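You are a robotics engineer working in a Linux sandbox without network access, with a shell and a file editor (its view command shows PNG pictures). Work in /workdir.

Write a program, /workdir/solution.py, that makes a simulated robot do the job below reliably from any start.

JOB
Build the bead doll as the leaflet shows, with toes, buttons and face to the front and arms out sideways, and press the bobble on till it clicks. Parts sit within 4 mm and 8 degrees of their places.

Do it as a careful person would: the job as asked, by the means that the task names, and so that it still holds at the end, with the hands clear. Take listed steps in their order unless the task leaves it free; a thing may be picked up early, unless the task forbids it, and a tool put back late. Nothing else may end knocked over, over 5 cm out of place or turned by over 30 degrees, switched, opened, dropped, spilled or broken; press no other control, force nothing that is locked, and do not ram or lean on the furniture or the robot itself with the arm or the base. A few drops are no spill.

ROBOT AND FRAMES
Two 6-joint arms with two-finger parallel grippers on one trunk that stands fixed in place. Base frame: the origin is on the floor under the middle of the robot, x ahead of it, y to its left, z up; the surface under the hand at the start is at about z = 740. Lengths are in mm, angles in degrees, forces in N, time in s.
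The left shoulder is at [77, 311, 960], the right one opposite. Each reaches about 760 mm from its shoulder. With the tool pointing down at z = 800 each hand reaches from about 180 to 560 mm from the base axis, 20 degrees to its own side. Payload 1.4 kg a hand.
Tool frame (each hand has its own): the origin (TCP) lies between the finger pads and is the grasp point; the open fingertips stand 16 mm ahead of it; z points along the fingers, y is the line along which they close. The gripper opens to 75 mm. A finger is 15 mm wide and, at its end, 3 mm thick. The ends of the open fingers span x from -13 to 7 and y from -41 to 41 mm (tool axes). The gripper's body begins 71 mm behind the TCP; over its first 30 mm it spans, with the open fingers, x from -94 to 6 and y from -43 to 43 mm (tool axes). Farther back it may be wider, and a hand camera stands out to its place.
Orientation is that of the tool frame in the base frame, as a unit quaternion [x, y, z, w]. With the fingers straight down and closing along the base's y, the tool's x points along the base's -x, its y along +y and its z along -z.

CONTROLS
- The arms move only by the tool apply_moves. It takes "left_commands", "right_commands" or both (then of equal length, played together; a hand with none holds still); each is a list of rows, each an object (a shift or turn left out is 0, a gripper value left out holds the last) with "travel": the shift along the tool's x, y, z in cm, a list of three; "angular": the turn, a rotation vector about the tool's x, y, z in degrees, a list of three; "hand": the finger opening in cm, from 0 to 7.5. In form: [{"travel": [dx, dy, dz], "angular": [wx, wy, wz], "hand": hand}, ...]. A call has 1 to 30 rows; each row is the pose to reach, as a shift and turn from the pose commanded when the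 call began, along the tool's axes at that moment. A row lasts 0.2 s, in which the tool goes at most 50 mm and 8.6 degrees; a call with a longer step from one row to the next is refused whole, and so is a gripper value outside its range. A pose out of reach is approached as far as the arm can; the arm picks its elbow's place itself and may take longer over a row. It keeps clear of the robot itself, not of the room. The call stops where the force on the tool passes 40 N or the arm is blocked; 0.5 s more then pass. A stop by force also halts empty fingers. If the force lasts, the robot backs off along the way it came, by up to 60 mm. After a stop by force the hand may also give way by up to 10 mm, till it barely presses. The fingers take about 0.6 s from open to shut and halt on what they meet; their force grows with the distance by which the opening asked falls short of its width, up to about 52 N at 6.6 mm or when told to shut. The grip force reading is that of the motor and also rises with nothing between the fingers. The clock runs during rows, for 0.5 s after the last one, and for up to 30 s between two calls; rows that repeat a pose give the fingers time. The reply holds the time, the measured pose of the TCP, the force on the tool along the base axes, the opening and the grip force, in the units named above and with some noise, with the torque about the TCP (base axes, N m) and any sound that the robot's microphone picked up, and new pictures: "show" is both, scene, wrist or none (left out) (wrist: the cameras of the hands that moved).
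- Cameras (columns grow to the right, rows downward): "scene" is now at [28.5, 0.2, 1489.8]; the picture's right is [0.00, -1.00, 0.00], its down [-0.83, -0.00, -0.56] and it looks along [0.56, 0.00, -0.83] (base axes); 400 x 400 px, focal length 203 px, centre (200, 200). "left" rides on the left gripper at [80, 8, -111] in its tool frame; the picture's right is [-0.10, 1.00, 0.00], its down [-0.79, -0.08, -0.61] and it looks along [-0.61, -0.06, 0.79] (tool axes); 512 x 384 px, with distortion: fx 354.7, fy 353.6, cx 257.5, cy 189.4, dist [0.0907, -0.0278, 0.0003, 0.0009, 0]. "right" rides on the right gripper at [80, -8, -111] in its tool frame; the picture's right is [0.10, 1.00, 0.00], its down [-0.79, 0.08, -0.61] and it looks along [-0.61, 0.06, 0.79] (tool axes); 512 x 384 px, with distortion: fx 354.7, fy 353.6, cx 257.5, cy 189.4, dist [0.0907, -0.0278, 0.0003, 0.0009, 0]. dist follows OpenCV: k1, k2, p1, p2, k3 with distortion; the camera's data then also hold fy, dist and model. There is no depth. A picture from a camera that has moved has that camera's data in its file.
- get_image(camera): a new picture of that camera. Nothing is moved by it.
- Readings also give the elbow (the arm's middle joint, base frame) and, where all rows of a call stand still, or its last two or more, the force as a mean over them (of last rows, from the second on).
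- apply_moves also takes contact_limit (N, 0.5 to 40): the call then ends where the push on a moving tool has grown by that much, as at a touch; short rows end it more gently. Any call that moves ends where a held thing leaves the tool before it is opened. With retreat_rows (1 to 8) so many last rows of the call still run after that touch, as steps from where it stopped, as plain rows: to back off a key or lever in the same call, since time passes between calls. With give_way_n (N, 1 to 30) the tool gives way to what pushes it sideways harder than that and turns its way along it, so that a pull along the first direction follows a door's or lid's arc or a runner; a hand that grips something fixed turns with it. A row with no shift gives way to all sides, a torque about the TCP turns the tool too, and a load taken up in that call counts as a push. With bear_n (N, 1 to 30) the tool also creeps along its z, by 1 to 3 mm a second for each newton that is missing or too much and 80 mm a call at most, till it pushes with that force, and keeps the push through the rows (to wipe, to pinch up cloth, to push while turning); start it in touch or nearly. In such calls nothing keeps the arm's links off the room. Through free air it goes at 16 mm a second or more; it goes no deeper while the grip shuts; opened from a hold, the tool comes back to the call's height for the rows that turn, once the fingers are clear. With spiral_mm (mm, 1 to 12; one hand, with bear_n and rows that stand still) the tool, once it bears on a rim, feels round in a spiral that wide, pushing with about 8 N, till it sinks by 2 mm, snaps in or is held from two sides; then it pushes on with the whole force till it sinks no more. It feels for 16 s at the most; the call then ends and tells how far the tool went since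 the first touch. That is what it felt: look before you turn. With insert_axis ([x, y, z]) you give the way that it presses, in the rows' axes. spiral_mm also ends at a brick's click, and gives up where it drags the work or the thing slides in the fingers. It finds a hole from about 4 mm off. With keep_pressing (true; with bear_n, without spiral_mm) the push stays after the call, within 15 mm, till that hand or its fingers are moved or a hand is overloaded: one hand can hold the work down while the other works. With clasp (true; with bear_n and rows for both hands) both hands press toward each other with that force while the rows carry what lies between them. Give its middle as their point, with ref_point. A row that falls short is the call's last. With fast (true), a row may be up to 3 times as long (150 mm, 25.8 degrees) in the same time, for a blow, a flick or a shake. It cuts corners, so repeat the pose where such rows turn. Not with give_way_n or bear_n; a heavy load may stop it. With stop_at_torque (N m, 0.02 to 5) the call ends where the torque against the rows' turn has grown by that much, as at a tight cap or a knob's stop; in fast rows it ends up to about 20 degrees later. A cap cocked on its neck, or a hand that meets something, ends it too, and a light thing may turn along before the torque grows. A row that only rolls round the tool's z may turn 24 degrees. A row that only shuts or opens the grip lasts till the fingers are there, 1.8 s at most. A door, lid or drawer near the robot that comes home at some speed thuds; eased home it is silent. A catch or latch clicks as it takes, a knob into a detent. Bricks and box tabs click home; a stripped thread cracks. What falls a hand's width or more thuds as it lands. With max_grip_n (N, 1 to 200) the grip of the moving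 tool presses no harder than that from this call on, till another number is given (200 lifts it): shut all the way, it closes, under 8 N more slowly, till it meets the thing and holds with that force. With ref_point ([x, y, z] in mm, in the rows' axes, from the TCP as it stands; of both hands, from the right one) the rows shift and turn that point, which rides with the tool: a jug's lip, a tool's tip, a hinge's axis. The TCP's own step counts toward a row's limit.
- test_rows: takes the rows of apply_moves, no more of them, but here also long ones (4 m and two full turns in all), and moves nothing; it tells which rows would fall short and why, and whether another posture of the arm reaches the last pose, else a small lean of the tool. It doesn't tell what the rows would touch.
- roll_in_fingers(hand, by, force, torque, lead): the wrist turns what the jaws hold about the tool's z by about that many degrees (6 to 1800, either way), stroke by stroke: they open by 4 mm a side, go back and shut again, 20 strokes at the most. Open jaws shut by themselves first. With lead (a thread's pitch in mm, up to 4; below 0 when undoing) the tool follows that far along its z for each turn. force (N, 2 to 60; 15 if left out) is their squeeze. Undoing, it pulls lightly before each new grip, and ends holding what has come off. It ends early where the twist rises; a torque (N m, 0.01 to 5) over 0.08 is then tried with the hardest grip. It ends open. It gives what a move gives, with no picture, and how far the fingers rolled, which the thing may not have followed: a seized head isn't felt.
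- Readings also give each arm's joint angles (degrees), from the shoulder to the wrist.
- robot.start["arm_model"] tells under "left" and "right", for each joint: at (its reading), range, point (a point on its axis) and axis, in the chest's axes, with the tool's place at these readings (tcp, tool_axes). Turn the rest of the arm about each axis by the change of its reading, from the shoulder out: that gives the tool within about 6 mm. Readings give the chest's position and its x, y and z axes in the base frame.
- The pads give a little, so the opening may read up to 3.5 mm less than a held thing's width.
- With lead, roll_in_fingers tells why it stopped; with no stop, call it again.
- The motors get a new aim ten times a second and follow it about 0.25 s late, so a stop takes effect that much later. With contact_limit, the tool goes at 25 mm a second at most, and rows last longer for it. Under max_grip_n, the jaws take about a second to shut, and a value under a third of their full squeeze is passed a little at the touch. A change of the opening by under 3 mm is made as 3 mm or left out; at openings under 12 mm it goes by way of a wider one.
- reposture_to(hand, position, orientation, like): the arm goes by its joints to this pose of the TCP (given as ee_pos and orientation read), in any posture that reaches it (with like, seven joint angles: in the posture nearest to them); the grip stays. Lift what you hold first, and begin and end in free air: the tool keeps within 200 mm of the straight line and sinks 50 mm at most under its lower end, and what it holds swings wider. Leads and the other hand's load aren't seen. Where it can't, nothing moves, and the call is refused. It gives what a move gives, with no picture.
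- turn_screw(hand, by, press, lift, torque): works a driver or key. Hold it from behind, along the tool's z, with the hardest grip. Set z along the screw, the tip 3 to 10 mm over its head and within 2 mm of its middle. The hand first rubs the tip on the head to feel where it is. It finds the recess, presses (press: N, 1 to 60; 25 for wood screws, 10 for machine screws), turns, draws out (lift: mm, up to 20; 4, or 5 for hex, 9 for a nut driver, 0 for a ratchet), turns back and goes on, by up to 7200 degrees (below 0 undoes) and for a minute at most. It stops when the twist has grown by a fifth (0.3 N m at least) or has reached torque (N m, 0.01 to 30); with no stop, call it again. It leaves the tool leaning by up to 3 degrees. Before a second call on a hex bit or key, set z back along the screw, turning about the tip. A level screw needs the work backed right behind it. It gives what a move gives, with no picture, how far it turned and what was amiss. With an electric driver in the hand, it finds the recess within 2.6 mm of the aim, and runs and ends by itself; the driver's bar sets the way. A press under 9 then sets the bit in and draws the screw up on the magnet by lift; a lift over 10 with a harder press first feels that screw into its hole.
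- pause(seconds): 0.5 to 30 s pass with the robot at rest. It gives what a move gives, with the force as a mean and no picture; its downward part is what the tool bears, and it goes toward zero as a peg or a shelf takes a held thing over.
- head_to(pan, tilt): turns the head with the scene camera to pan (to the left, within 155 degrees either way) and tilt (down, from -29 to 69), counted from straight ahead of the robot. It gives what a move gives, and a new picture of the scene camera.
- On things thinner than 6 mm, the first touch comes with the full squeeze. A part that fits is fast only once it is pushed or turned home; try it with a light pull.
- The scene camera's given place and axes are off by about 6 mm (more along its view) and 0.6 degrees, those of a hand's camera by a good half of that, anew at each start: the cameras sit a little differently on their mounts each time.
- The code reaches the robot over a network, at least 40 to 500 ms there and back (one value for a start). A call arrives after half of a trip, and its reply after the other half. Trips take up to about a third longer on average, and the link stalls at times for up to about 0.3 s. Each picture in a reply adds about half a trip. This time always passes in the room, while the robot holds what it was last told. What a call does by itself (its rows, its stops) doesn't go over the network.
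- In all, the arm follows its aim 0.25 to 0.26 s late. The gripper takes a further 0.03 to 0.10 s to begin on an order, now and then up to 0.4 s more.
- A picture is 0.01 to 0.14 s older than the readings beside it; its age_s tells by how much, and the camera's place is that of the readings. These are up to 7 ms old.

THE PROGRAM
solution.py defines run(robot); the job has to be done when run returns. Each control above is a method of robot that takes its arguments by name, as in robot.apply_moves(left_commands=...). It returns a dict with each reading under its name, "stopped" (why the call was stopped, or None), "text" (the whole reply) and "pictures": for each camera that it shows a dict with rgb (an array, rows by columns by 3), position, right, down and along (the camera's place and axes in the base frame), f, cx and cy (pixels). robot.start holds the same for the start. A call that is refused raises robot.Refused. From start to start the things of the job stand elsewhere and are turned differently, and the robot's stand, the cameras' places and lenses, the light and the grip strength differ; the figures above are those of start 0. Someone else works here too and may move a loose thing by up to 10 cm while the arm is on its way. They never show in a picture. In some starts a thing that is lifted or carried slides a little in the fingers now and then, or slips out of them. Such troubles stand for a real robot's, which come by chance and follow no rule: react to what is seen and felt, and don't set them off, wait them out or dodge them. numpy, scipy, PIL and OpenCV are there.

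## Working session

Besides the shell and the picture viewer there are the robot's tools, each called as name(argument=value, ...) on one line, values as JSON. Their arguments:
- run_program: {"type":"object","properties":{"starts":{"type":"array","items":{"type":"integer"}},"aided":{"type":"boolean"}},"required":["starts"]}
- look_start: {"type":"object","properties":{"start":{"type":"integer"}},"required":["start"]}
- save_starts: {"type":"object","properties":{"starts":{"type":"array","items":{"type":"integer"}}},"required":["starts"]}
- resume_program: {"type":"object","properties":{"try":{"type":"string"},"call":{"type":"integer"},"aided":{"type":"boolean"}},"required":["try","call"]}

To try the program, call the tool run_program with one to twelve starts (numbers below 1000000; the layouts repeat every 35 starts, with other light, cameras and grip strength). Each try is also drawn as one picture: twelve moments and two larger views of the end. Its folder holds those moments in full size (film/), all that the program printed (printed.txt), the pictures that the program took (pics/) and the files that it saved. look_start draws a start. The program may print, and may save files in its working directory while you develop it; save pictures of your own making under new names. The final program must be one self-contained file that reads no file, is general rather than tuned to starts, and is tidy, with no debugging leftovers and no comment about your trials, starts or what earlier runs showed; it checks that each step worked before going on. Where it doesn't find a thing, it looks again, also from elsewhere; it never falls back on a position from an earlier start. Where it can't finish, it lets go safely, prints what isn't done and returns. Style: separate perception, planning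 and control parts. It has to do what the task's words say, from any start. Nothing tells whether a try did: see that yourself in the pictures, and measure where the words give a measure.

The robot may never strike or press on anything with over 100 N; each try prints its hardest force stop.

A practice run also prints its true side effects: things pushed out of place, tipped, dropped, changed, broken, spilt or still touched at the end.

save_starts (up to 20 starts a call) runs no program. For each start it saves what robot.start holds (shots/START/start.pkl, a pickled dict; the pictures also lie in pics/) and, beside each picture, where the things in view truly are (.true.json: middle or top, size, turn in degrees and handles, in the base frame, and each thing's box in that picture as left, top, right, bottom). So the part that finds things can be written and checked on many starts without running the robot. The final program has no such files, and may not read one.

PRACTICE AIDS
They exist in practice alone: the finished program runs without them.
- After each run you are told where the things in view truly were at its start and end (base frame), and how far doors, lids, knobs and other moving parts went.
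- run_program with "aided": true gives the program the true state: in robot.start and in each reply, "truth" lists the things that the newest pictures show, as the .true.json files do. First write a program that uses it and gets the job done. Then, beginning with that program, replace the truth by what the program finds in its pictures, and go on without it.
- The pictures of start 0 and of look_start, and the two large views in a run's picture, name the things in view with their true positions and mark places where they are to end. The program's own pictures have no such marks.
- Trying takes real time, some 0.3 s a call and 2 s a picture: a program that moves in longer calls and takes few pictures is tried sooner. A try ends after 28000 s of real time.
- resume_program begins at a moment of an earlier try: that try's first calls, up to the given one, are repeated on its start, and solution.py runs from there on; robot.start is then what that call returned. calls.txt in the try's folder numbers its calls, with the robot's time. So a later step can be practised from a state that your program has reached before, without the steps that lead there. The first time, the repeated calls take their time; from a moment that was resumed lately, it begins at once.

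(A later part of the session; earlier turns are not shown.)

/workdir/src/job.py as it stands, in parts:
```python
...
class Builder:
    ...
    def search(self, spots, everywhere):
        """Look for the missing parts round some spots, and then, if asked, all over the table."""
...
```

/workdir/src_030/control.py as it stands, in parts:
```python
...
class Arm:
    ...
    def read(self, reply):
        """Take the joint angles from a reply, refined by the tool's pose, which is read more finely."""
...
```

run_program(starts=[4,5,11,13,26,27,29,30,32,34,19,15], aided=true)

```text
start 4: the program ran to its end; ended at 2874 s after 1465 calls; force stops 0; side effects: none; picture: runs/033_start4/film.png
truly, at the start (base frame, mm): doll plinth middle [513.0, 76.0, 783.0], turned -54.0 degrees; doll shoe middle [258.0, 67.0, 747.0], turned 79.0 degrees; striped doll stocking middle [364.0, -66.0, 758.0], turned 173.0 degrees; doll shoe middle [449.0, -95.0, 747.0], turned 22.0 degrees; striped doll stocking middle [319.0, 65.0, 758.0], turned 142.0 degrees; doll skirt middle [352.0, 316.0, 827.0], turned -152.0 degrees; doll flounce middle [617.0, 9.0, 747.0], turned -54.0 degrees; doll sash middle [324.0, 228.0, 744.0], turned -156.0 degrees; doll bodice middle [489.0, -226.0, 758.0], turned 85.0 degrees; doll arm middle [604.0, 171.0, 780.0], turned -29.0 degrees; doll arm middle [546.0, 203.0, 780.0], turned 151.0 degrees; doll ruff middle [356.0, 155.0, 744.0], turned -126.0 degrees; doll head middle [374.0, -11.0, 756.0], turned 4.0 degrees; doll wig middle [477.0, 303.0, 757.0], turned -69.0 degrees; doll hat middle [602.0, -78.0, 748.0], turned -10.0 degrees; hat bobble middle [598.0, -143.0, 749.0], turned 166.0 degrees
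truly, at the end (base frame, mm): doll plinth middle [513.0, 76.0, 783.0], turned -54.0 degrees; doll skirt middle [513.0, 76.0, 894.0], turned 126.0 degrees; doll flounce middle [513.0, 75.0, 854.0], turned -50.0 degrees; doll sash middle [513.0, 75.0, 866.0], turned 125.0 degrees; doll bodice middle [513.0, 75.0, 888.0], turned -55.0 degrees; doll arm middle [494.0, 103.0, 879.0], turned 123.0 degrees; doll ruff middle [513.0, 76.0, 910.0], turned -45.0 degrees; doll head middle [513.0, 76.0, 931.0], turned -59.0 degrees; doll wig middle [514.0, 77.0, 937.0], turned -56.0 degrees; doll hat middle [513.0, 76.0, 962.0], turned 33.0 degrees; hat bobble middle [513.0, 76.0, 981.0], turned -169.0 degrees; pink kit box right back ear middle [223.0, 517.0, 741.0], turned to 0.0 degrees (shut 90.0, open 0.0); pink kit box right lid wing middle [289.0, 443.0, 741.0], turned to 0.0 degrees (shut 90.0, open 0.0); pink kit box lid middle [360.0, 498.0, 741.0], turned to 0.0 degrees (shut 90.0, open 0.0); pink kit box back wall middle [304.0, 575.0, 741.0], turned to -0.0 degrees (shut 90.0, open 0.0); pink kit box right side middle [164.0, 597.0, 741.0], turned to -0.0 degrees (shut 90.0, open 0.0)
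truly, parts that move: pink kit box right lid wing turns from 90 (shut) to 0 (open) degrees: 0 at the start, 0 to 0 on the way, 0 at the end; pink kit box lid flap turns from 90 (shut) to 0 (open) degrees: 0 at the start, 0 to 0 on the way, 0 at the end; pink kit box right back ear turns from 90 (shut) to 0 (open) degrees: 0 at the start, 0 to 0 on the way, 0 at the end; pink kit box lid turns from 90 (shut) to 0 (open) degrees: 0 at the start, 0 to 0 on the way, 0 at the end; pink kit box back wall turns from 90 (shut) to 0 (open) degrees: -0 at the start, -0 to -0 on the way, -0 at the end; pink kit box right side turns from 90 (shut) to 0 (open) degrees: -0 at the start, -0 to -0 on the way, -0 at the end; pink kit box left lid wing turns from 90 (shut) to 0 (open) degrees: 0 at the start, 0 to 0 on the way, 0 at the end; pink kit box right front ear turns from 90 (shut) to 0 (open) degrees: -0 at the start, -0 to -0 on the way, -0 at the end
undone []

start 5: the program ran to its end; ended at 2814 s after 1229 calls; force stops 0; side effects: none; picture: runs/033_start5/film.png
truly, at the start (base frame, mm): doll plinth middle [513.0, -40.0, 783.0], turned -57.0 degrees; doll shoe middle [346.0, -48.0, 747.0], turned 10.0 degrees; striped doll stocking middle [395.0, -3.0, 758.0], turned -91.0 degrees; doll shoe middle [368.0, -131.0, 747.0], turned 14.0 degrees; striped doll stocking middle [485.0, 198.0, 758.0], turned 161.0 degrees; doll skirt middle [430.0, 110.0, 827.0], turned 89.0 degrees; doll flounce middle [459.0, -194.0, 747.0], turned -163.0 degrees; doll sash middle [363.0, 111.0, 744.0], turned 1.0 degrees; doll bodice middle [291.0, -15.0, 758.0], turned -86.0 degrees; doll arm middle [652.0, 19.0, 780.0], turned -52.0 degrees; doll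 arm middle [610.0, 71.0, 780.0], turned 128.0 degrees; doll ruff middle [252.0, 67.0, 744.0], turned 26.0 degrees; doll head middle [454.0, -273.0, 756.0], turned -90.0 degrees; doll wig middle [419.0, 190.0, 757.0], turned -123.0 degrees; doll hat middle [598.0, -187.0, 748.0], turned -168.0 degrees; hat bobble middle [504.0, -261.0, 749.0], turned 127.0 degrees
truly, at the end (base frame, mm): doll plinth middle [513.0, -40.0, 783.0], turned -57.0 degrees; doll skirt middle [513.0, -40.0, 894.0], turned 123.0 degrees; doll flounce middle [513.0, -40.0, 854.0], turned -101.0 degrees; doll bodice middle [513.0, -39.0, 888.0], turned -52.0 degrees; doll arm middle [493.0, -12.0, 879.0], turned 122.0 degrees; doll ruff middle [514.0, -40.0, 910.0], turned -76.0 degrees; doll wig middle [513.0, -39.0, 937.0], turned -58.0 degrees; doll hat middle [513.0, -40.0, 962.0], turned -137.0 degrees; hat bobble middle [513.0, -40.0, 981.0], turned -178.0 degrees; pink kit box right back ear middle [223.0, 417.0, 741.0], turned to 0.0 degrees (shut 90.0, open 0.0); pink kit box right side middle [165.0, 497.0, 741.0], turned to -0.0 degrees (shut 90.0, open 0.0); pink kit box back wall middle [305.0, 475.0, 741.0], turned to -0.0 degrees (shut 90.0, open 0.0); pink kit box middle [246.0, 556.0, 741.0], turned -144.0 degrees; pink kit box right lid wing middle [290.0, 343.0, 741.0], turned to 0.0 degrees (shut 90.0, open 0.0); pink kit box lid middle [361.0, 398.0, 741.0], turned to 0.0 degrees (shut 90.0, open 0.0); pink kit box left back ear middle [385.0, 534.0, 741.0], turned to 0.0 degrees (shut 90.0, open 0.0)
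truly, parts that move: pink kit box right back ear turns from 90 (shut) to 0 (open) degrees: 0 at the start, 0 to 0 on the way, 0 at the end; pink kit box left lid wing turns from 90 (shut) to 0 (open) degrees: 0 at the start, 0 to 0 on the way, 0 at the end; pink kit box right lid wing turns from 90 (shut) to 0 (open) degrees: 0 at the start, 0 to 0 on the way, 0 at the end; pink kit box right side turns from 90 (shut) to 0 (open) degrees: -0 at the start, -0 to -0 on the way, -0 at the end; pink kit box lid flap turns from 90 (shut) to 0 (open) degrees: 0 at the start, 0 to 0 on the way, 0 at the end; pink kit box back wall turns from 90 (shut) to 0 (open) degrees: -0 at the start, -0 to -0 on the way, -0 at the end; pink kit box lid turns from 90 (shut) to 0 (open) degrees: 0 at the start, 0 to 0 on the way, 0 at the end; pink kit box left back ear turns from 90 (shut) to 0 (open) degrees: 0 at the start, 0 to 0 on the way, 0 at the end
undone []

start 11: the program ran to its end; ended at 2324 s after 1173 calls; force stops 0; side effects: none; picture: runs/033_start11/film.png
truly, at the start (base frame, mm): doll plinth middle [504.0, -7.0, 783.0], turned -98.0 degrees; doll shoe middle [376.0, 146.0, 747.0], turned -179.0 degrees; striped doll stocking middle [401.0, -57.0, 758.0], turned -106.0 degrees; doll shoe middle [347.0, 75.0, 747.0], turned 180.0 degrees; striped doll stocking middle [349.0, -42.0, 758.0], turned 8.0 degrees; doll skirt middle [613.0, 233.0, 827.0], turned -155.0 degrees; doll flounce middle [523.0, -143.0, 747.0], turned -100.0 degrees; doll sash middle [520.0, 302.0, 744.0], turned 53.0 degrees; doll bodice middle [373.0, -111.0, 758.0], turned 109.0 degrees; doll arm middle [659.0, -56.0, 780.0], turned -80.0 degrees; doll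 arm middle [647.0, 10.0, 780.0], turned 100.0 degrees; doll ruff middle [429.0, 104.0, 744.0], turned -14.0 degrees; doll head middle [428.0, 216.0, 756.0], turned 136.0 degrees; doll wig middle [536.0, 170.0, 757.0], turned -112.0 degrees; doll hat middle [452.0, -227.0, 748.0], turned -116.0 degrees; hat bobble middle [325.0, -156.0, 749.0], turned -149.0 degrees
truly, at the end (base frame, mm): doll plinth middle [504.0, -7.0, 783.0], turned -98.0 degrees; doll shoe middle [497.0, 10.0, 763.0], turned -98.0 degrees; striped doll stocking middle [502.0, -22.0, 789.0], turned -150.0 degrees; doll shoe middle [492.0, -20.0, 763.0], turned -101.0 degrees; striped doll stocking middle [507.0, 8.0, 789.0], turned 18.0 degrees; doll skirt middle [504.0, -7.0, 894.0], turned -98.0 degrees; doll flounce middle [504.0, -7.0, 854.0], turned -133.0 degrees; doll sash middle [505.0, -7.0, 866.0], turned 28.0 degrees; doll bodice middle [504.0, -7.0, 888.0], turned -95.0 degrees; doll arm middle [508.0, 26.0, 879.0], turned 78.0 degrees; doll ruff middle [504.0, -7.0, 910.0], turned -24.0 degrees; doll head middle [504.0, -7.0, 931.0], turned -100.0 degrees; doll wig middle [505.0, -7.0, 937.0], turned -101.0 degrees; doll hat middle [503.0, -7.0, 962.0], turned -83.0 degrees; hat bobble middle [504.0, -7.0, 981.0], turned -96.0 degrees
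truly, parts that move: pink kit box right lid wing turns from 90 (shut) to 0 (open) degrees: 0 at the start, 0 to 0 on the way, 0 at the end; pink kit box lid flap turns from 90 (shut) to 0 (open) degrees: 0 at the start, 0 to 0 on the way, 0 at the end; pink kit box lid turns from 90 (shut) to 0 (open) degrees: 0 at the start, 0 to 0 on the way, 0 at the end; pink kit box right back ear turns from 90 (shut) to 0 (open) degrees: 0 at the start, 0 to 0 on the way, 0 at the end; pink kit box back wall turns from 90 (shut) to 0 (open) degrees: -0 at the start, -0 to -0 on the way, -0 at the end; pink kit box left lid wing turns from 90 (shut) to 0 (open) degrees: 0 at the start, 0 to 0 on the way, 0 at the end
undone []

start 13: the program ran to its end; ended at 2962 s after 1247 calls; force stops 0; side effects: none; picture: runs/033_start13/film.png
truly, at the start (base frame, mm): doll plinth middle [462.0, 66.0, 783.0], turned -49.0 degrees; doll shoe middle [580.0, -15.0, 747.0], turned 174.0 degrees; striped doll stocking middle [565.0, -122.0, 758.0], turned -172.0 degrees; doll shoe middle [328.0, -74.0, 747.0], turned -103.0 degrees; striped doll stocking middle [319.0, 143.0, 758.0], turned -112.0 degrees; doll skirt middle [395.0, 205.0, 827.0], turned -5.0 degrees; doll flounce middle [508.0, -60.0, 747.0], turned -109.0 degrees; doll sash middle [223.0, 190.0, 744.0], turned -159.0 degrees; doll bodice middle [433.0, -182.0, 758.0], turned 112.0 degrees; doll arm middle [543.0, 155.0, 780.0], turned -78.0 degrees; doll arm middle [529.0, 221.0, 780.0], turned 102.0 degrees; doll ruff middle [332.0, 82.0, 744.0], turned -110.0 degrees; doll head middle [334.0, 5.0, 756.0], turned 72.0 degrees; doll wig middle [425.0, 303.0, 757.0], turned -151.0 degrees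; doll hat middle [409.0, -93.0, 748.0], turned 151.0 degrees; hat bobble middle [508.0, -135.0, 749.0], turned 169.0 degrees
truly, at the end (base frame, mm): doll plinth middle [462.0, 66.0, 783.0], turned -49.0 degrees; doll skirt middle [462.0, 66.0, 894.0], turned -49.0 degrees; doll flounce middle [462.0, 65.0, 854.0], turned -108.0 degrees; doll sash middle [462.0, 66.0, 866.0], turned 65.0 degrees; doll bodice middle [462.0, 65.0, 888.0], turned -49.0 degrees; doll arm middle [440.0, 91.0, 879.0], turned 131.0 degrees; doll ruff middle [462.0, 66.0, 910.0], turned -29.0 degrees; doll head middle [462.0, 66.0, 931.0], turned -56.0 degrees; doll wig middle [462.0, 66.0, 937.0], turned -50.0 degrees; doll hat middle [462.0, 66.0, 962.0], turned 119.0 degrees; hat bobble middle [462.0, 66.0, 981.0], turned -140.0 degrees; pink kit box right lid wing middle [239.0, 443.0, 741.0], turned to 0.0 degrees (shut 90.0, open 0.0); pink kit box right back ear middle [173.0, 517.0, 741.0], turned to 0.0 degrees (shut 90.0, open 0.0); pink kit box lid middle [310.0, 498.0, 741.0], turned to 0.0 degrees (shut 90.0, open 0.0); pink kit box back wall middle [254.0, 575.0, 741.0], turned to -0.0 degrees (shut 90.0, open 0.0); pink kit box lid flap middle [363.0, 425.0, 741.0], turned to 0.0 degrees (shut 90.0, open 0.0)
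truly, parts that move: pink kit box right lid wing turns from 90 (shut) to 0 (open) degrees: 0 at the start, 0 to 0 on the way, 0 at the end; pink kit box lid flap turns from 90 (shut) to 0 (open) degrees: 0 at the start, 0 to 0 on the way, 0 at the end; pink kit box lid turns from 90 (shut) to 0 (open) degrees: 0 at the start, 0 to 0 on the way, 0 at the end; pink kit box right back ear turns from 90 (shut) to 0 (open) degrees: 0 at the start, 0 to 0 on the way, 0 at the end; pink kit box back wall turns from 90 (shut) to 0 (open) degrees: -0 at the start, -0 to -0 on the way, -0 at the end; pink kit box right side turns from 90 (shut) to 0 (open) degrees: -0 at the start, -0 to -0 on the way, -0 at the end; pink kit box left lid wing turns from 90 (shut) to 0 (open) degrees: 0 at the start, 0 to 0 on the way, 0 at the end
undone []

start 26: the program ran to its end; ended at 2144 s after 1158 calls; force stops 0; side effects: none; picture: runs/033_start26/film.png
truly, at the start (base frame, mm): doll plinth middle [463.0, 76.0, 783.0], turned -54.0 degrees; doll shoe middle [299.0, 31.0, 747.0], turned -72.0 degrees; striped doll stocking middle [371.0, -29.0, 758.0], turned -107.0 degrees; doll shoe middle [266.0, -29.0, 747.0], turned 122.0 degrees; striped doll stocking middle [330.0, -33.0, 758.0], turned 172.0 degrees; doll skirt middle [444.0, 227.0, 827.0], turned -44.0 degrees; doll flounce middle [567.0, 9.0, 747.0], turned -54.0 degrees; doll sash middle [338.0, 128.0, 744.0], turned 104.0 degrees; doll bodice middle [511.0, -184.0, 758.0], turned 29.0 degrees; doll arm middle [588.0, 125.0, 780.0], turned -54.0 degrees; doll arm middle [548.0, 179.0, 780.0], turned 126.0 degrees; doll ruff middle [377.0, 316.0, 744.0], turned -58.0 degrees; doll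 head middle [428.0, -165.0, 756.0], turned 92.0 degrees; doll wig middle [453.0, -50.0, 757.0], turned 176.0 degrees; doll hat middle [650.0, -21.0, 748.0], turned -43.0 degrees; hat bobble middle [336.0, -97.0, 749.0], turned 105.0 degrees
truly, at the end (base frame, mm): doll plinth middle [463.0, 76.0, 783.0], turned -54.0 degrees; doll skirt middle [463.0, 76.0, 894.0], turned -55.0 degrees; doll flounce middle [464.0, 76.0, 854.0], turned -67.0 degrees; doll sash middle [464.0, 76.0, 866.0], turned 67.0 degrees; doll bodice middle [464.0, 76.0, 888.0], turned -55.0 degrees; doll arm middle [445.0, 103.0, 879.0], turned 123.0 degrees; doll ruff middle [464.0, 75.0, 910.0], turned -156.0 degrees; doll head middle [463.0, 75.0, 931.0], turned -54.0 degrees; doll wig middle [464.0, 75.0, 937.0], turned -55.0 degrees; doll hat middle [463.0, 75.0, 962.0], turned -8.0 degrees; hat bobble middle [463.0, 76.0, 981.0], turned 119.0 degrees; pink kit box right lid wing middle [240.0, 443.0, 741.0], turned to 0.0 degrees (shut 90.0, open 0.0); pink kit box right back ear middle [173.0, 517.0, 741.0], turned to 0.0 degrees (shut 90.0, open 0.0); pink kit box lid middle [311.0, 498.0, 741.0], turned to 0.0 degrees (shut 90.0, open 0.0); pink kit box back wall middle [255.0, 575.0, 741.0], turned to -0.0 degrees (shut 90.0, open 0.0); pink kit box lid flap middle [364.0, 425.0, 741.0], turned to 0.0 degrees (shut 90.0, open 0.0)
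truly, parts that move: pink kit box right lid wing turns from 90 (shut) to 0 (open) degrees: 0 at the start, 0 to 0 on the way, 0 at the end; pink kit box lid flap turns from 90 (shut) to 0 (open) degrees: 0 at the start, 0 to 0 on the way, 0 at the end; pink kit box lid turns from 90 (shut) to 0 (open) degrees: 0 at the start, 0 to 0 on the way, 0 at the end; pink kit box right back ear turns from 90 (shut) to 0 (open) degrees: 0 at the start, 0 to 0 on the way, 0 at the end; pink kit box right side turns from 90 (shut) to 0 (open) degrees: -0 at the start, -0 to -0 on the way, -0 at the end; pink kit box back wall turns from 90 (shut) to 0 (open) degrees: -0 at the start, -0 to -0 on the way, -0 at the end; pink kit box left lid wing turns from 90 (shut) to 0 (open) degrees: 0 at the start, 0 to 0 on the way, 0 at the end; pink kit box right front ear turns from 90 (shut) to 0 (open) degrees: -0 at the start, -0 to -0 on the way, -0 at the end
undone []

start 27: the program ran to its end; ended at 2111 s after 1071 calls; force stops 0; side effects: none; picture: runs/033_start27/film.png
truly, at the start (base frame, mm): doll plinth middle [463.0, 76.0, 783.0], turned -54.0 degrees; doll shoe middle [464.0, 244.0, 747.0], turned -175.0 degrees; striped doll stocking middle [426.0, -182.0, 758.0], turned -99.0 degrees; doll shoe middle [343.0, 71.0, 747.0], turned -113.0 degrees; striped doll stocking middle [291.0, 168.0, 758.0], turned 39.0 degrees; doll skirt middle [413.0, 339.0, 827.0], turned 60.0 degrees; doll flounce middle [504.0, -114.0, 747.0], turned -78.0 degrees; doll sash middle [322.0, 247.0, 744.0], turned 77.0 degrees; doll bodice middle [255.0, 57.0, 758.0], turned 153.0 degrees; doll arm middle [602.0, 81.0, 780.0], turned -60.0 degrees; doll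 arm middle [568.0, 139.0, 780.0], turned 120.0 degrees; doll ruff middle [346.0, 179.0, 744.0], turned -172.0 degrees; doll head middle [393.0, -51.0, 756.0], turned -80.0 degrees; doll wig middle [251.0, 240.0, 757.0], turned 140.0 degrees; doll hat middle [633.0, -15.0, 748.0], turned -70.0 degrees; hat bobble middle [447.0, -48.0, 749.0], turned 64.0 degrees
truly, at the end (base frame, mm): doll plinth middle [463.0, 76.0, 783.0], turned -54.0 degrees; doll skirt middle [463.0, 75.0, 894.0], turned -55.0 degrees; doll flounce middle [464.0, 75.0, 854.0], turned -59.0 degrees; doll sash middle [464.0, 75.0, 866.0], turned 64.0 degrees; doll bodice middle [464.0, 75.0, 888.0], turned -53.0 degrees; doll arm middle [444.0, 102.0, 879.0], turned 126.0 degrees; doll ruff middle [464.0, 75.0, 910.0], turned 121.0 degrees; doll head middle [463.0, 75.0, 931.0], turned -53.0 degrees; doll wig middle [464.0, 75.0, 937.0], turned -55.0 degrees; doll hat middle [463.0, 75.0, 962.0], turned -74.0 degrees; hat bobble middle [463.0, 75.0, 981.0], turned 115.0 degrees; pink kit box right lid wing middle [240.0, 443.0, 741.0], turned to 0.0 degrees (shut 90.0, open 0.0); pink kit box right back ear middle [173.0, 517.0, 741.0], turned to 0.0 degrees (shut 90.0, open 0.0); pink kit box lid middle [311.0, 498.0, 741.0], turned to 0.0 degrees (shut 90.0, open 0.0); pink kit box back wall middle [255.0, 575.0, 741.0], turned to -0.0 degrees (shut 90.0, open 0.0); pink kit box lid flap middle [364.0, 425.0, 741.0], turned to 0.0 degrees (shut 90.0, open 0.0)
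truly, parts that move: pink kit box right lid wing turns from 90 (shut) to 0 (open) degrees: 0 at the start, 0 to 0 on the way, 0 at the end; pink kit box lid flap turns from 90 (shut) to 0 (open) degrees: 0 at the start, 0 to 0 on the way, 0 at the end; pink kit box lid turns from 90 (shut) to 0 (open) degrees: 0 at the start, 0 to 0 on the way, 0 at the end; pink kit box right back ear turns from 90 (shut) to 0 (open) degrees: 0 at the start, 0 to 0 on the way, 0 at the end; pink kit box back wall turns from 90 (shut) to 0 (open) degrees: -0 at the start, -0 to -0 on the way, -0 at the end; pink kit box right side turns from 90 (shut) to 0 (open) degrees: -0 at the start, -0 to -0 on the way, -0 at the end
undone []

start 29: the program ran to its end; ended at 2125 s after 1133 calls; force stops 0; side effects: none; picture: runs/033_start29/film.png
truly, at the start (base frame, mm): doll plinth middle [482.0, -6.0, 783.0], turned -75.0 degrees; doll shoe middle [451.0, 261.0, 747.0], turned 106.0 degrees; striped doll stocking middle [375.0, 68.0, 758.0], turned -117.0 degrees; doll shoe middle [334.0, -105.0, 747.0], turned 116.0 degrees; striped doll stocking middle [264.0, 61.0, 758.0], turned 63.0 degrees; doll skirt middle [495.0, 159.0, 827.0], turned -50.0 degrees; doll flounce middle [569.0, -119.0, 747.0], turned -82.0 degrees; doll sash middle [424.0, -170.0, 744.0], turned -53.0 degrees; doll bodice middle [629.0, -201.0, 758.0], turned 4.0 degrees; doll arm middle [694.0, -6.0, 780.0], turned -25.0 degrees; doll arm middle [633.0, 22.0, 780.0], turned 155.0 degrees; doll ruff middle [208.0, 130.0, 744.0], turned 120.0 degrees; doll head middle [494.0, -135.0, 756.0], turned 24.0 degrees; doll wig middle [525.0, 268.0, 757.0], turned -31.0 degrees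; doll hat middle [474.0, -278.0, 748.0], turned 11.0 degrees; hat bobble middle [546.0, -208.0, 749.0], turned 25.0 degrees
truly, at the end (base frame, mm): doll plinth middle [482.0, -6.0, 783.0], turned -75.0 degrees; doll skirt middle [482.0, -6.0, 894.0], turned -74.0 degrees; doll flounce middle [481.0, -6.0, 854.0], turned -21.0 degrees; doll sash middle [482.0, -5.0, 866.0], turned -40.0 degrees; doll bodice middle [482.0, -5.0, 888.0], turned -76.0 degrees; doll arm middle [474.0, 27.0, 879.0], turned 103.0 degrees; doll ruff middle [482.0, -5.0, 910.0], turned 62.0 degrees; doll head middle [482.0, -6.0, 931.0], turned -76.0 degrees; doll wig middle [482.0, -5.0, 937.0], turned -76.0 degrees; doll hat middle [482.0, -6.0, 962.0], turned 59.0 degrees; hat bobble middle [482.0, -6.0, 981.0], turned 69.0 degrees; pink kit box right back ear middle [223.0, 467.0, 741.0], turned to 0.0 degrees (shut 90.0, open 0.0); pink kit box back wall middle [305.0, 525.0, 741.0], turned to -0.0 degrees (shut 90.0, open 0.0); pink kit box right lid wing middle [290.0, 393.0, 741.0], turned to 0.0 degrees (shut 90.0, open 0.0); pink kit box right side middle [165.0, 547.0, 741.0], turned to -0.0 degrees (shut 90.0, open 0.0); pink kit box lid middle [361.0, 448.0, 741.0], turned to 0.0 degrees (shut 90.0, open 0.0)
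truly, parts that move: pink kit box right lid wing turns from 90 (shut) to 0 (open) degrees: 0 at the start, 0 to 0 on the way, 0 at the end; pink kit box lid flap turns from 90 (shut) to 0 (open) degrees: 0 at the start, 0 to 0 on the way, 0 at the end; pink kit box right back ear turns from 90 (shut) to 0 (open) degrees: 0 at the start, 0 to 0 on the way, 0 at the end; pink kit box back wall turns from 90 (shut) to 0 (open) degrees: -0 at the start, -0 to -0 on the way, -0 at the end; pink kit box right side turns from 90 (shut) to 0 (open) degrees: -0 at the start, -0 to -0 on the way, -0 at the end; pink kit box lid turns from 90 (shut) to 0 (open) degrees: 0 at the start, 0 to 0 on the way, 0 at the end; pink kit box left lid wing turns from 90 (shut) to 0 (open) degrees: 0 at the start, 0 to 0 on the way, 0 at the end
undone []

start 30: the program ran to its end; ended at 2252 s after 1103 calls; force stops 0; side effects: none; picture: runs/033_start30/film.png
truly, at the start (base frame, mm): doll plinth middle [477.0, 17.0, 783.0], turned -79.0 degrees; doll shoe middle [501.0, -118.0, 747.0], turned -6.0 degrees; striped doll stocking middle [446.0, -218.0, 758.0], turned 159.0 degrees; doll shoe middle [433.0, -86.0, 747.0], turned -133.0 degrees; striped doll stocking middle [390.0, -165.0, 758.0], turned 69.0 degrees; doll skirt middle [426.0, 169.0, 827.0], turned -143.0 degrees; doll flounce middle [285.0, -28.0, 747.0], turned 63.0 degrees; doll sash middle [367.0, 55.0, 744.0], turned -77.0 degrees; doll bodice middle [613.0, -206.0, 758.0], turned -61.0 degrees; doll arm middle [643.0, 19.0, 780.0], turned -72.0 degrees; doll arm middle [622.0, 83.0, 780.0], turned 108.0 degrees; doll ruff middle [445.0, 298.0, 744.0], turned 45.0 degrees; doll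 head middle [517.0, 188.0, 756.0], turned -60.0 degrees; doll wig middle [528.0, 305.0, 757.0], turned -50.0 degrees; doll hat middle [609.0, -82.0, 748.0], turned -32.0 degrees; hat bobble middle [522.0, -173.0, 749.0], turned -114.0 degrees
truly, at the end (base frame, mm): doll plinth middle [477.0, 16.0, 783.0], turned -79.0 degrees; doll shoe middle [471.0, 0.0, 763.0], turned -79.0 degrees; striped doll stocking middle [474.0, 31.0, 789.0], turned -57.0 degrees; doll shoe middle [465.0, 30.0, 763.0], turned -79.0 degrees; striped doll stocking middle [481.0, 1.0, 789.0], turned 9.0 degrees; doll skirt middle [477.0, 16.0, 894.0], turned -79.0 degrees; doll flounce middle [477.0, 16.0, 854.0], turned 134.0 degrees; doll sash middle [477.0, 16.0, 866.0], turned -136.0 degrees; doll bodice middle [477.0, 16.0, 888.0], turned -79.0 degrees; doll arm middle [483.0, -17.0, 879.0], turned -76.0 degrees; doll arm middle [471.0, 48.0, 879.0], turned 100.0 degrees; doll ruff middle [477.0, 17.0, 910.0], turned -62.0 degrees; doll head middle [477.0, 16.0, 931.0], turned -78.0 degrees; doll wig middle [477.0, 16.0, 937.0], turned -80.0 degrees; doll hat middle [477.0, 16.0, 962.0], turned 19.0 degrees; hat bobble middle [477.0, 16.0, 981.0], turned -84.0 degrees
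truly, parts that move: pink kit box right lid wing turns from 90 (shut) to 0 (open) degrees: 0 at the start, 0 to 0 on the way, 0 at the end; pink kit box lid flap turns from 90 (shut) to 0 (open) degrees: 0 at the start, 0 to 0 on the way, 0 at the end; pink kit box right back ear turns from 90 (shut) to 0 (open) degrees: 0 at the start, 0 to 0 on the way, 0 at the end; pink kit box back wall turns from 90 (shut) to 0 (open) degrees: -0 at the start, -0 to -0 on the way, -0 at the end; pink kit box right side turns from 90 (shut) to 0 (open) degrees: -0 at the start, -0 to -0 on the way, -0 at the end; pink kit box lid turns from 90 (shut) to 0 (open) degrees: 0 at the start, 0 to 0 on the way, 0 at the end; pink kit box left lid wing turns from 90 (shut) to 0 (open) degrees: 0 at the start, 0 to 0 on the way, 0 at the end
undone []

start 32: the program ran to its end; ended at 1930 s after 1016 calls; force stops 0; side effects: none; picture: runs/033_start32/film.png
truly, at the start (base frame, mm): doll plinth middle [446.0, 164.0, 783.0], turned -53.0 degrees; doll shoe middle [389.0, 284.0, 747.0], turned 102.0 degrees; striped doll stocking middle [261.0, 36.0, 758.0], turned -129.0 degrees; doll shoe middle [331.0, 72.0, 747.0], turned 8.0 degrees; striped doll stocking middle [449.0, 302.0, 758.0], turned 40.0 degrees; doll skirt middle [182.0, 271.0, 827.0], turned 72.0 degrees; doll flounce middle [536.0, 21.0, 747.0], turned -30.0 degrees; doll sash middle [439.0, 373.0, 744.0], turned -95.0 degrees; doll bodice middle [374.0, -134.0, 758.0], turned -167.0 degrees; doll arm middle [601.0, 159.0, 780.0], turned -43.0 degrees; doll arm middle [552.0, 205.0, 780.0], turned 137.0 degrees; doll ruff middle [367.0, 370.0, 744.0], turned -116.0 degrees; doll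 head middle [321.0, 140.0, 756.0], turned -43.0 degrees; doll wig middle [216.0, 179.0, 757.0], turned 63.0 degrees; doll hat middle [234.0, 102.0, 748.0], turned 179.0 degrees; hat bobble middle [518.0, -102.0, 749.0], turned 180.0 degrees
truly, at the end (base frame, mm): doll plinth middle [446.0, 164.0, 783.0], turned -53.0 degrees; doll skirt middle [446.0, 164.0, 894.0], turned -53.0 degrees; doll flounce middle [446.0, 164.0, 854.0], turned -55.0 degrees; doll sash middle [446.0, 164.0, 866.0], turned 154.0 degrees; doll bodice middle [447.0, 164.0, 888.0], turned -57.0 degrees; doll arm middle [466.0, 136.0, 879.0], turned -51.0 degrees; doll arm middle [428.0, 191.0, 879.0], turned 127.0 degrees; doll ruff middle [447.0, 164.0, 910.0], turned 143.0 degrees; doll head middle [446.0, 163.0, 931.0], turned -52.0 degrees; doll wig middle [447.0, 164.0, 937.0], turned -54.0 degrees; doll hat middle [446.0, 164.0, 962.0], turned -99.0 degrees; hat bobble middle [446.0, 164.0, 981.0], turned -143.0 degrees; pink kit box right lid wing middle [240.0, 493.0, 741.0], turned to 0.0 degrees (shut 90.0, open 0.0); pink kit box lid middle [311.0, 548.0, 741.0], turned to 0.0 degrees (shut 90.0, open 0.0); pink kit box right back ear middle [173.0, 567.0, 741.0], turned to 0.0 degrees (shut 90.0, open 0.0); pink kit box lid flap middle [364.0, 475.0, 741.0], turned to 0.0 degrees (shut 90.0, open 0.0)
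truly, parts that move: pink kit box right lid wing turns from 90 (shut) to 0 (open) degrees: 0 at the start, 0 to 0 on the way, 0 at the end; pink kit box lid flap turns from 90 (shut) to 0 (open) degrees: 0 at the start, 0 to 0 on the way, 0 at the end; pink kit box lid turns from 90 (shut) to 0 (open) degrees: 0 at the start, 0 to 0 on the way, 0 at the end; pink kit box left lid wing turns from 90 (shut) to 0 (open) degrees: 0 at the start, 0 to 0 on the way, 0 at the end; pink kit box right back ear turns from 90 (shut) to 0 (open) degrees: 0 at the start, 0 to 0 on the way, 0 at the end
undone []

start 34: the program ran to its end; ended at 3535 s after 1769 calls; force stops 0; side effects: none; picture: runs/033_start34/film.png
truly, at the start (base frame, mm): doll plinth middle [477.0, 71.0, 783.0], turned -90.0 degrees; doll shoe middle [450.0, 246.0, 747.0], turned -50.0 degrees; striped doll stocking middle [407.0, -11.0, 758.0], turned -176.0 degrees; doll shoe middle [308.0, -18.0, 747.0], turned -101.0 degrees; doll skirt middle [366.0, 228.0, 827.0], turned 31.0 degrees; doll flounce middle [549.0, -41.0, 747.0], turned -99.0 degrees; doll sash middle [687.0, 313.0, 744.0], turned 158.0 degrees; doll bodice middle [438.0, -147.0, 758.0], turned -18.0 degrees; doll arm middle [648.0, 46.0, 780.0], turned -109.0 degrees; doll ruff middle [628.0, 188.0, 744.0], turned 34.0 degrees; doll head middle [344.0, 39.0, 756.0], turned 50.0 degrees; doll wig middle [558.0, 226.0, 757.0], turned -4.0 degrees; doll hat middle [311.0, -129.0, 748.0], turned -64.0 degrees; hat bobble middle [451.0, -74.0, 749.0], turned -27.0 degrees; fabric box middle [593.0, -369.0, 765.0], turned -99.0 degrees; pink kit box right lid wing middle [624.0, 497.0, 741.0], turned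 to 0.0 degrees (shut 90.0, open 0.0)
truly, at the end (base frame, mm): doll plinth middle [489.0, 65.0, 783.0], turned -84.0 degrees; doll skirt middle [489.0, 65.0, 894.0], turned 96.0 degrees; doll flounce middle [489.0, 65.0, 854.0], turned -45.0 degrees; doll bodice middle [489.0, 64.0, 889.0], turned -73.0 degrees; doll arm middle [483.0, 97.0, 879.0], turned 79.0 degrees; doll ruff middle [489.0, 64.0, 911.0], turned 48.0 degrees; doll wig middle [489.0, 65.0, 938.0], turned -88.0 degrees; doll hat middle [371.0, -41.0, 748.0], turned -145.0 degrees; hat bobble middle [451.0, -74.0, 749.0], turned -27.0 degrees
truly, parts that move: pink kit box right lid wing turns from 90 (shut) to 0 (open) degrees: 0 at the start, 0 to 0 on the way, 0 at the end; pink kit box lid flap turns from 90 (shut) to 0 (open) degrees: 0 at the start, 0 to 0 on the way, 0 at the end; pink kit box right back ear turns from 90 (shut) to 0 (open) degrees: 0 at the start, 0 to 0 on the way, 0 at the end; pink kit box left lid wing turns from 90 (shut) to 0 (open) degrees: 0 at the start, 0 to 0 on the way, 0 at the end; pink kit box lid turns from 90 (shut) to 0 (open) degrees: 0 at the start, 0 to 0 on the way, 0 at the end
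Giving up: the left hand is held up.
undone ['bodice', 'arm', 'hat', 'bobble']

start 19: the program ran to its end; ended at 2119 s after 1128 calls; force stops 0; side effects: none; picture: runs/033_start19/film.png
truly, at the start (base frame, mm): doll plinth middle [463.0, 26.0, 783.0], turned -54.0 degrees; doll shoe middle [380.0, -197.0, 747.0], turned 178.0 degrees; striped doll stocking middle [436.0, -287.0, 758.0], turned 42.0 degrees; doll shoe middle [334.0, 66.0, 747.0], turned 155.0 degrees; striped doll stocking middle [340.0, 285.0, 758.0], turned 121.0 degrees; doll skirt middle [298.0, 161.0, 827.0], turned -14.0 degrees; doll flounce middle [566.0, -86.0, 747.0], turned -51.0 degrees; doll sash middle [405.0, 311.0, 744.0], turned 167.0 degrees; doll bodice middle [447.0, -194.0, 758.0], turned 109.0 degrees; doll arm middle [558.0, 112.0, 780.0], turned -39.0 degrees; doll arm middle [505.0, 154.0, 780.0], turned 141.0 degrees; doll ruff middle [239.0, 25.0, 744.0], turned 174.0 degrees; doll head middle [347.0, -87.0, 756.0], turned -97.0 degrees; doll wig middle [399.0, 177.0, 757.0], turned 78.0 degrees; doll hat middle [563.0, -181.0, 748.0], turned 136.0 degrees; hat bobble middle [329.0, -12.0, 749.0], turned -66.0 degrees
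truly, at the end (base frame, mm): doll plinth middle [463.0, 26.0, 783.0], turned -54.0 degrees; doll skirt middle [462.0, 26.0, 894.0], turned -54.0 degrees; doll flounce middle [462.0, 26.0, 854.0], turned -8.0 degrees; doll sash middle [462.0, 26.0, 866.0], turned 90.0 degrees; doll bodice middle [462.0, 25.0, 888.0], turned -53.0 degrees; doll arm middle [442.0, 52.0, 879.0], turned 126.0 degrees; doll ruff middle [462.0, 26.0, 910.0], turned -91.0 degrees; doll head middle [463.0, 25.0, 931.0], turned -52.0 degrees; doll wig middle [463.0, 26.0, 937.0], turned -54.0 degrees; doll hat middle [462.0, 26.0, 962.0], turned 171.0 degrees; hat bobble middle [462.0, 26.0, 981.0], turned 0.0 degrees; pink kit box back wall middle [254.0, 525.0, 741.0], turned to -0.0 degrees (shut 90.0, open 0.0); pink kit box right lid wing middle [239.0, 393.0, 741.0], turned to 0.0 degrees (shut 90.0, open 0.0); pink kit box lid middle [310.0, 448.0, 741.0], turned to 0.0 degrees (shut 90.0, open 0.0); pink kit box middle [196.0, 606.0, 741.0], turned -144.0 degrees; pink kit box left back ear middle [335.0, 584.0, 741.0], turned to 0.0 degrees (shut 90.0, open 0.0)
truly, parts that move: pink kit box right lid wing turns from 90 (shut) to 0 (open) degrees: 0 at the start, 0 to 0 on the way, 0 at the end; pink kit box lid turns from 90 (shut) to 0 (open) degrees: 0 at the start, 0 to 0 on the way, 0 at the end; pink kit box lid flap turns from 90 (shut) to 0 (open) degrees: 0 at the start, 0 to 0 on the way, 0 at the end; pink kit box left lid wing turns from 90 (shut) to 0 (open) degrees: 0 at the start, 0 to 0 on the way, 0 at the end; pink kit box back wall turns from 90 (shut) to 0 (open) degrees: -0 at the start, -0 to -0 on the way, -0 at the end; pink kit box right side turns from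 90 (shut) to 0 (open) degrees: -0 at the start, -0 to -0 on the way, -0 at the end; pink kit box right back ear turns from 90 (shut) to 0 (open) degrees: 0 at the start, 0 to 0 on the way, 0 at the end; pink kit box left back ear turns from 90 (shut) to 0 (open) degrees: 0 at the start, 0 to 0 on the way, 0 at the end
undone []

start 15: the program ran to its end; ended at 2161 s after 1058 calls; force stops 0; side effects: none; picture: runs/033_start15/film.png
truly, at the start (base frame, mm): doll plinth middle [422.0, 118.0, 783.0], turned -83.0 degrees; doll shoe middle [203.0, 369.0, 747.0], turned -29.0 degrees; striped doll stocking middle [355.0, 242.0, 758.0], turned -95.0 degrees; doll shoe middle [283.0, 110.0, 747.0], turned -16.0 degrees; striped doll stocking middle [404.0, 238.0, 758.0], turned 61.0 degrees; doll skirt middle [204.0, 96.0, 827.0], turned 35.0 degrees; doll flounce middle [527.0, 52.0, 747.0], turned -64.0 degrees; doll sash middle [294.0, 231.0, 744.0], turned -117.0 degrees; doll bodice middle [337.0, -73.0, 758.0], turned 119.0 degrees; doll arm middle [557.0, 154.0, 780.0], turned -55.0 degrees; doll arm middle [518.0, 209.0, 780.0], turned 125.0 degrees; doll ruff middle [214.0, 276.0, 744.0], turned 37.0 degrees; doll head middle [406.0, -122.0, 756.0], turned -10.0 degrees; doll wig middle [348.0, 350.0, 757.0], turned 171.0 degrees; doll hat middle [526.0, -45.0, 748.0], turned 108.0 degrees; hat bobble middle [331.0, 34.0, 749.0], turned 13.0 degrees
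truly, at the end (base frame, mm): doll plinth middle [422.0, 117.0, 783.0], turned -83.0 degrees; doll skirt middle [423.0, 117.0, 894.0], turned 95.0 degrees; doll flounce middle [423.0, 117.0, 854.0], turned 16.0 degrees; doll sash middle [423.0, 117.0, 866.0], turned -144.0 degrees; doll bodice middle [423.0, 117.0, 888.0], turned -85.0 degrees; doll arm middle [426.0, 84.0, 879.0], turned -86.0 degrees; doll arm middle [420.0, 150.0, 879.0], turned 95.0 degrees; doll ruff middle [423.0, 117.0, 910.0], turned 170.0 degrees; doll head middle [422.0, 117.0, 931.0], turned -83.0 degrees; doll wig middle [423.0, 117.0, 937.0], turned -84.0 degrees; doll hat middle [422.0, 117.0, 962.0], turned 82.0 degrees; hat bobble middle [423.0, 117.0, 981.0], turned 39.0 degrees; pink kit box right lid wing middle [189.0, 493.0, 741.0], turned to 0.0 degrees (shut 90.0, open 0.0); pink kit box lid middle [260.0, 548.0, 741.0], turned to 0.0 degrees (shut 90.0, open 0.0); pink kit box lid flap middle [313.0, 475.0, 741.0], turned to 0.0 degrees (shut 90.0, open 0.0); pink kit box back wall middle [204.0, 625.0, 741.0], turned to -0.0 degrees (shut 90.0, open 0.0)
truly, parts that move: pink kit box lid flap turns from 90 (shut) to 0 (open) degrees: 0 at the start, 0 to 0 on the way, 0 at the end; pink kit box right lid wing turns from 90 (shut) to 0 (open) degrees: 0 at the start, 0 to 0 on the way, 0 at the end; pink kit box lid turns from 90 (shut) to 0 (open) degrees: 0 at the start, 0 to 0 on the way, 0 at the end; pink kit box right back ear turns from 90 (shut) to 0 (open) degrees: 0 at the start, 0 to 0 on the way, 0 at the end; pink kit box left lid wing turns from 90 (shut) to 0 (open) degrees: 0 at the start, 0 to 0 on the way, 0 at the end; pink kit box back wall turns from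 90 (shut) to 0 (open) degrees: -0 at the start, -0 to -0 on the way, -0 at the end
undone []
```

```bash
cd /workdir; cat > w/fin.py <<'E'
import sys,re,glob
for run in sys.argv[1:]:
  for d in sorted(glob.glob(f'/workdir/runs/{run}*')):
    L=open(d+'/log.txt').read().split('\n')
    k=max([i for i,l in enumerate(L) if '=====' in l and ('None' in l or 'bobble' in l)] or [0]); out=[]
    k=[i for i,l in enumerate(L) if '===== None' in l]; k=k[0] if k else len(L)-25
    for l in L[k:]:
        m=re.search(r'checked (\w+) est .*? y(-?[\d.]+) t.*?true .*? y(-?\d+) t(\d+).*?plinth est .*? y(-?[\d.]+) true .* y(-?\d+)',l)
        if m and m[1] not in('hat','bobble'):
            w=lambda a:(a+90)%180-90
            out.append(f"{m[1][:4]} {w(float(m[2])-float(m[5])):.0f}/{w(float(m[3])-float(m[6])):.0f}"+(f"t{m[4]}" if int(m[4])>1 else '')+('' if l.rstrip().endswith('True') else '?'))
    tr=[re.sub(r'\s*trouble\s+(the )?',' ',l)[:42] for l in L if '] trouble' in l]
    print(d.split('/')[-1],'; '.join(out),'|',len(tr),' '.join(tr[:6]))
E
python w/fin.py 033
```

```text
033_start11 shoe 1/0; bodi 3/3; shoe -2/-3; wig -3/-3; head -2/-2; arm -3/-4t5; arm 2/1t5 | 2 [830] head is not as it was [890] right hand is held up
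033_start13 shoe -0/-1; bodi 0/0; shoe 1/0; wig -1/-1; head -6/-7; arm 2/1t5; arm 2/0t5 | 6 [78] no way was found to move the shoe [146] shoe is not as it was [157] shoe is not as it was [168] shoe is not as it was [179] shoe is not as it was [542] sash is not as it was
033_start15 bodi -1/-2; shoe -0/-1; shoe 0/-1; wig -1/-1; head 1/0; arm -1/-2t5; arm -4/-3t5 | 1 [326] flounce is not as it was
033_start19 bodi 2/1; shoe 1/1; shoe 0/0; wig 0/0; head 2/2; arm 1/0t5; arm 2/3t5 | 1 [226] stocking is not as it was
033_start26 bodi -0/-1; shoe 1/1; shoe 1/1; wig -1/-1; head -1/0; arm -3/-3t5; arm 2/2t5 | 1 [39] shoe is not as it was
033_start27 bodi 1/1; shoe -0/0; shoe 3/3; wig -1/-1; head 0/1; arm 1/0t5; arm -0/0t5 | 1 [150] stocking is not as it was
033_start29 shoe -1/0; shoe 0/0; bodi -1/-1; wig -1/-1; head -1/-1; arm -0/-2t5; arm 5/4t5 | 1 [820] ruff does not go onto its peg
033_start30 shoe 0/0; shoe 0/0; bodi 0/0; wig -1/-1; head 2/1; arm 3/3t5; arm 0/-1t5 | 3 [104] shoe is not as it was [576] arm is not as it was [584] arm is not as it was
033_start32 bodi -3/-4; shoe -0/-1; shoe 3/2; wig -1/-1; head 1/1; arm 1/0t4; arm 3/2t5 | 1 [412] sash is not as it was
033_start34  | 31 [520] arm is not as it was [523] arm is not as it was [526] arm is not as it was [544] fingers did not close round the arm [576] fingers did not close round the arm [930] left arm was stopped: stopped in row
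033_start4 shoe -1/-1; bodi -0/-1; shoe 2/0; wig -2/-2; head -5/-5; arm -2/-3t5; arm 0/0t5 | 5 [52] fingers did not close round the shoe [107] shoe is not as it was [131] shoe is not as it was [149] fingers did not close round the shoe [1256] right hand is held up
033_start5 bodi 6/5; shoe -1/-1; shoe 4/3; wig -1/-1; head 0/0; arm 0/-1t5; arm 2/1t5 | 2 [39] shoe is not as it was [991] wig is not as it was
```

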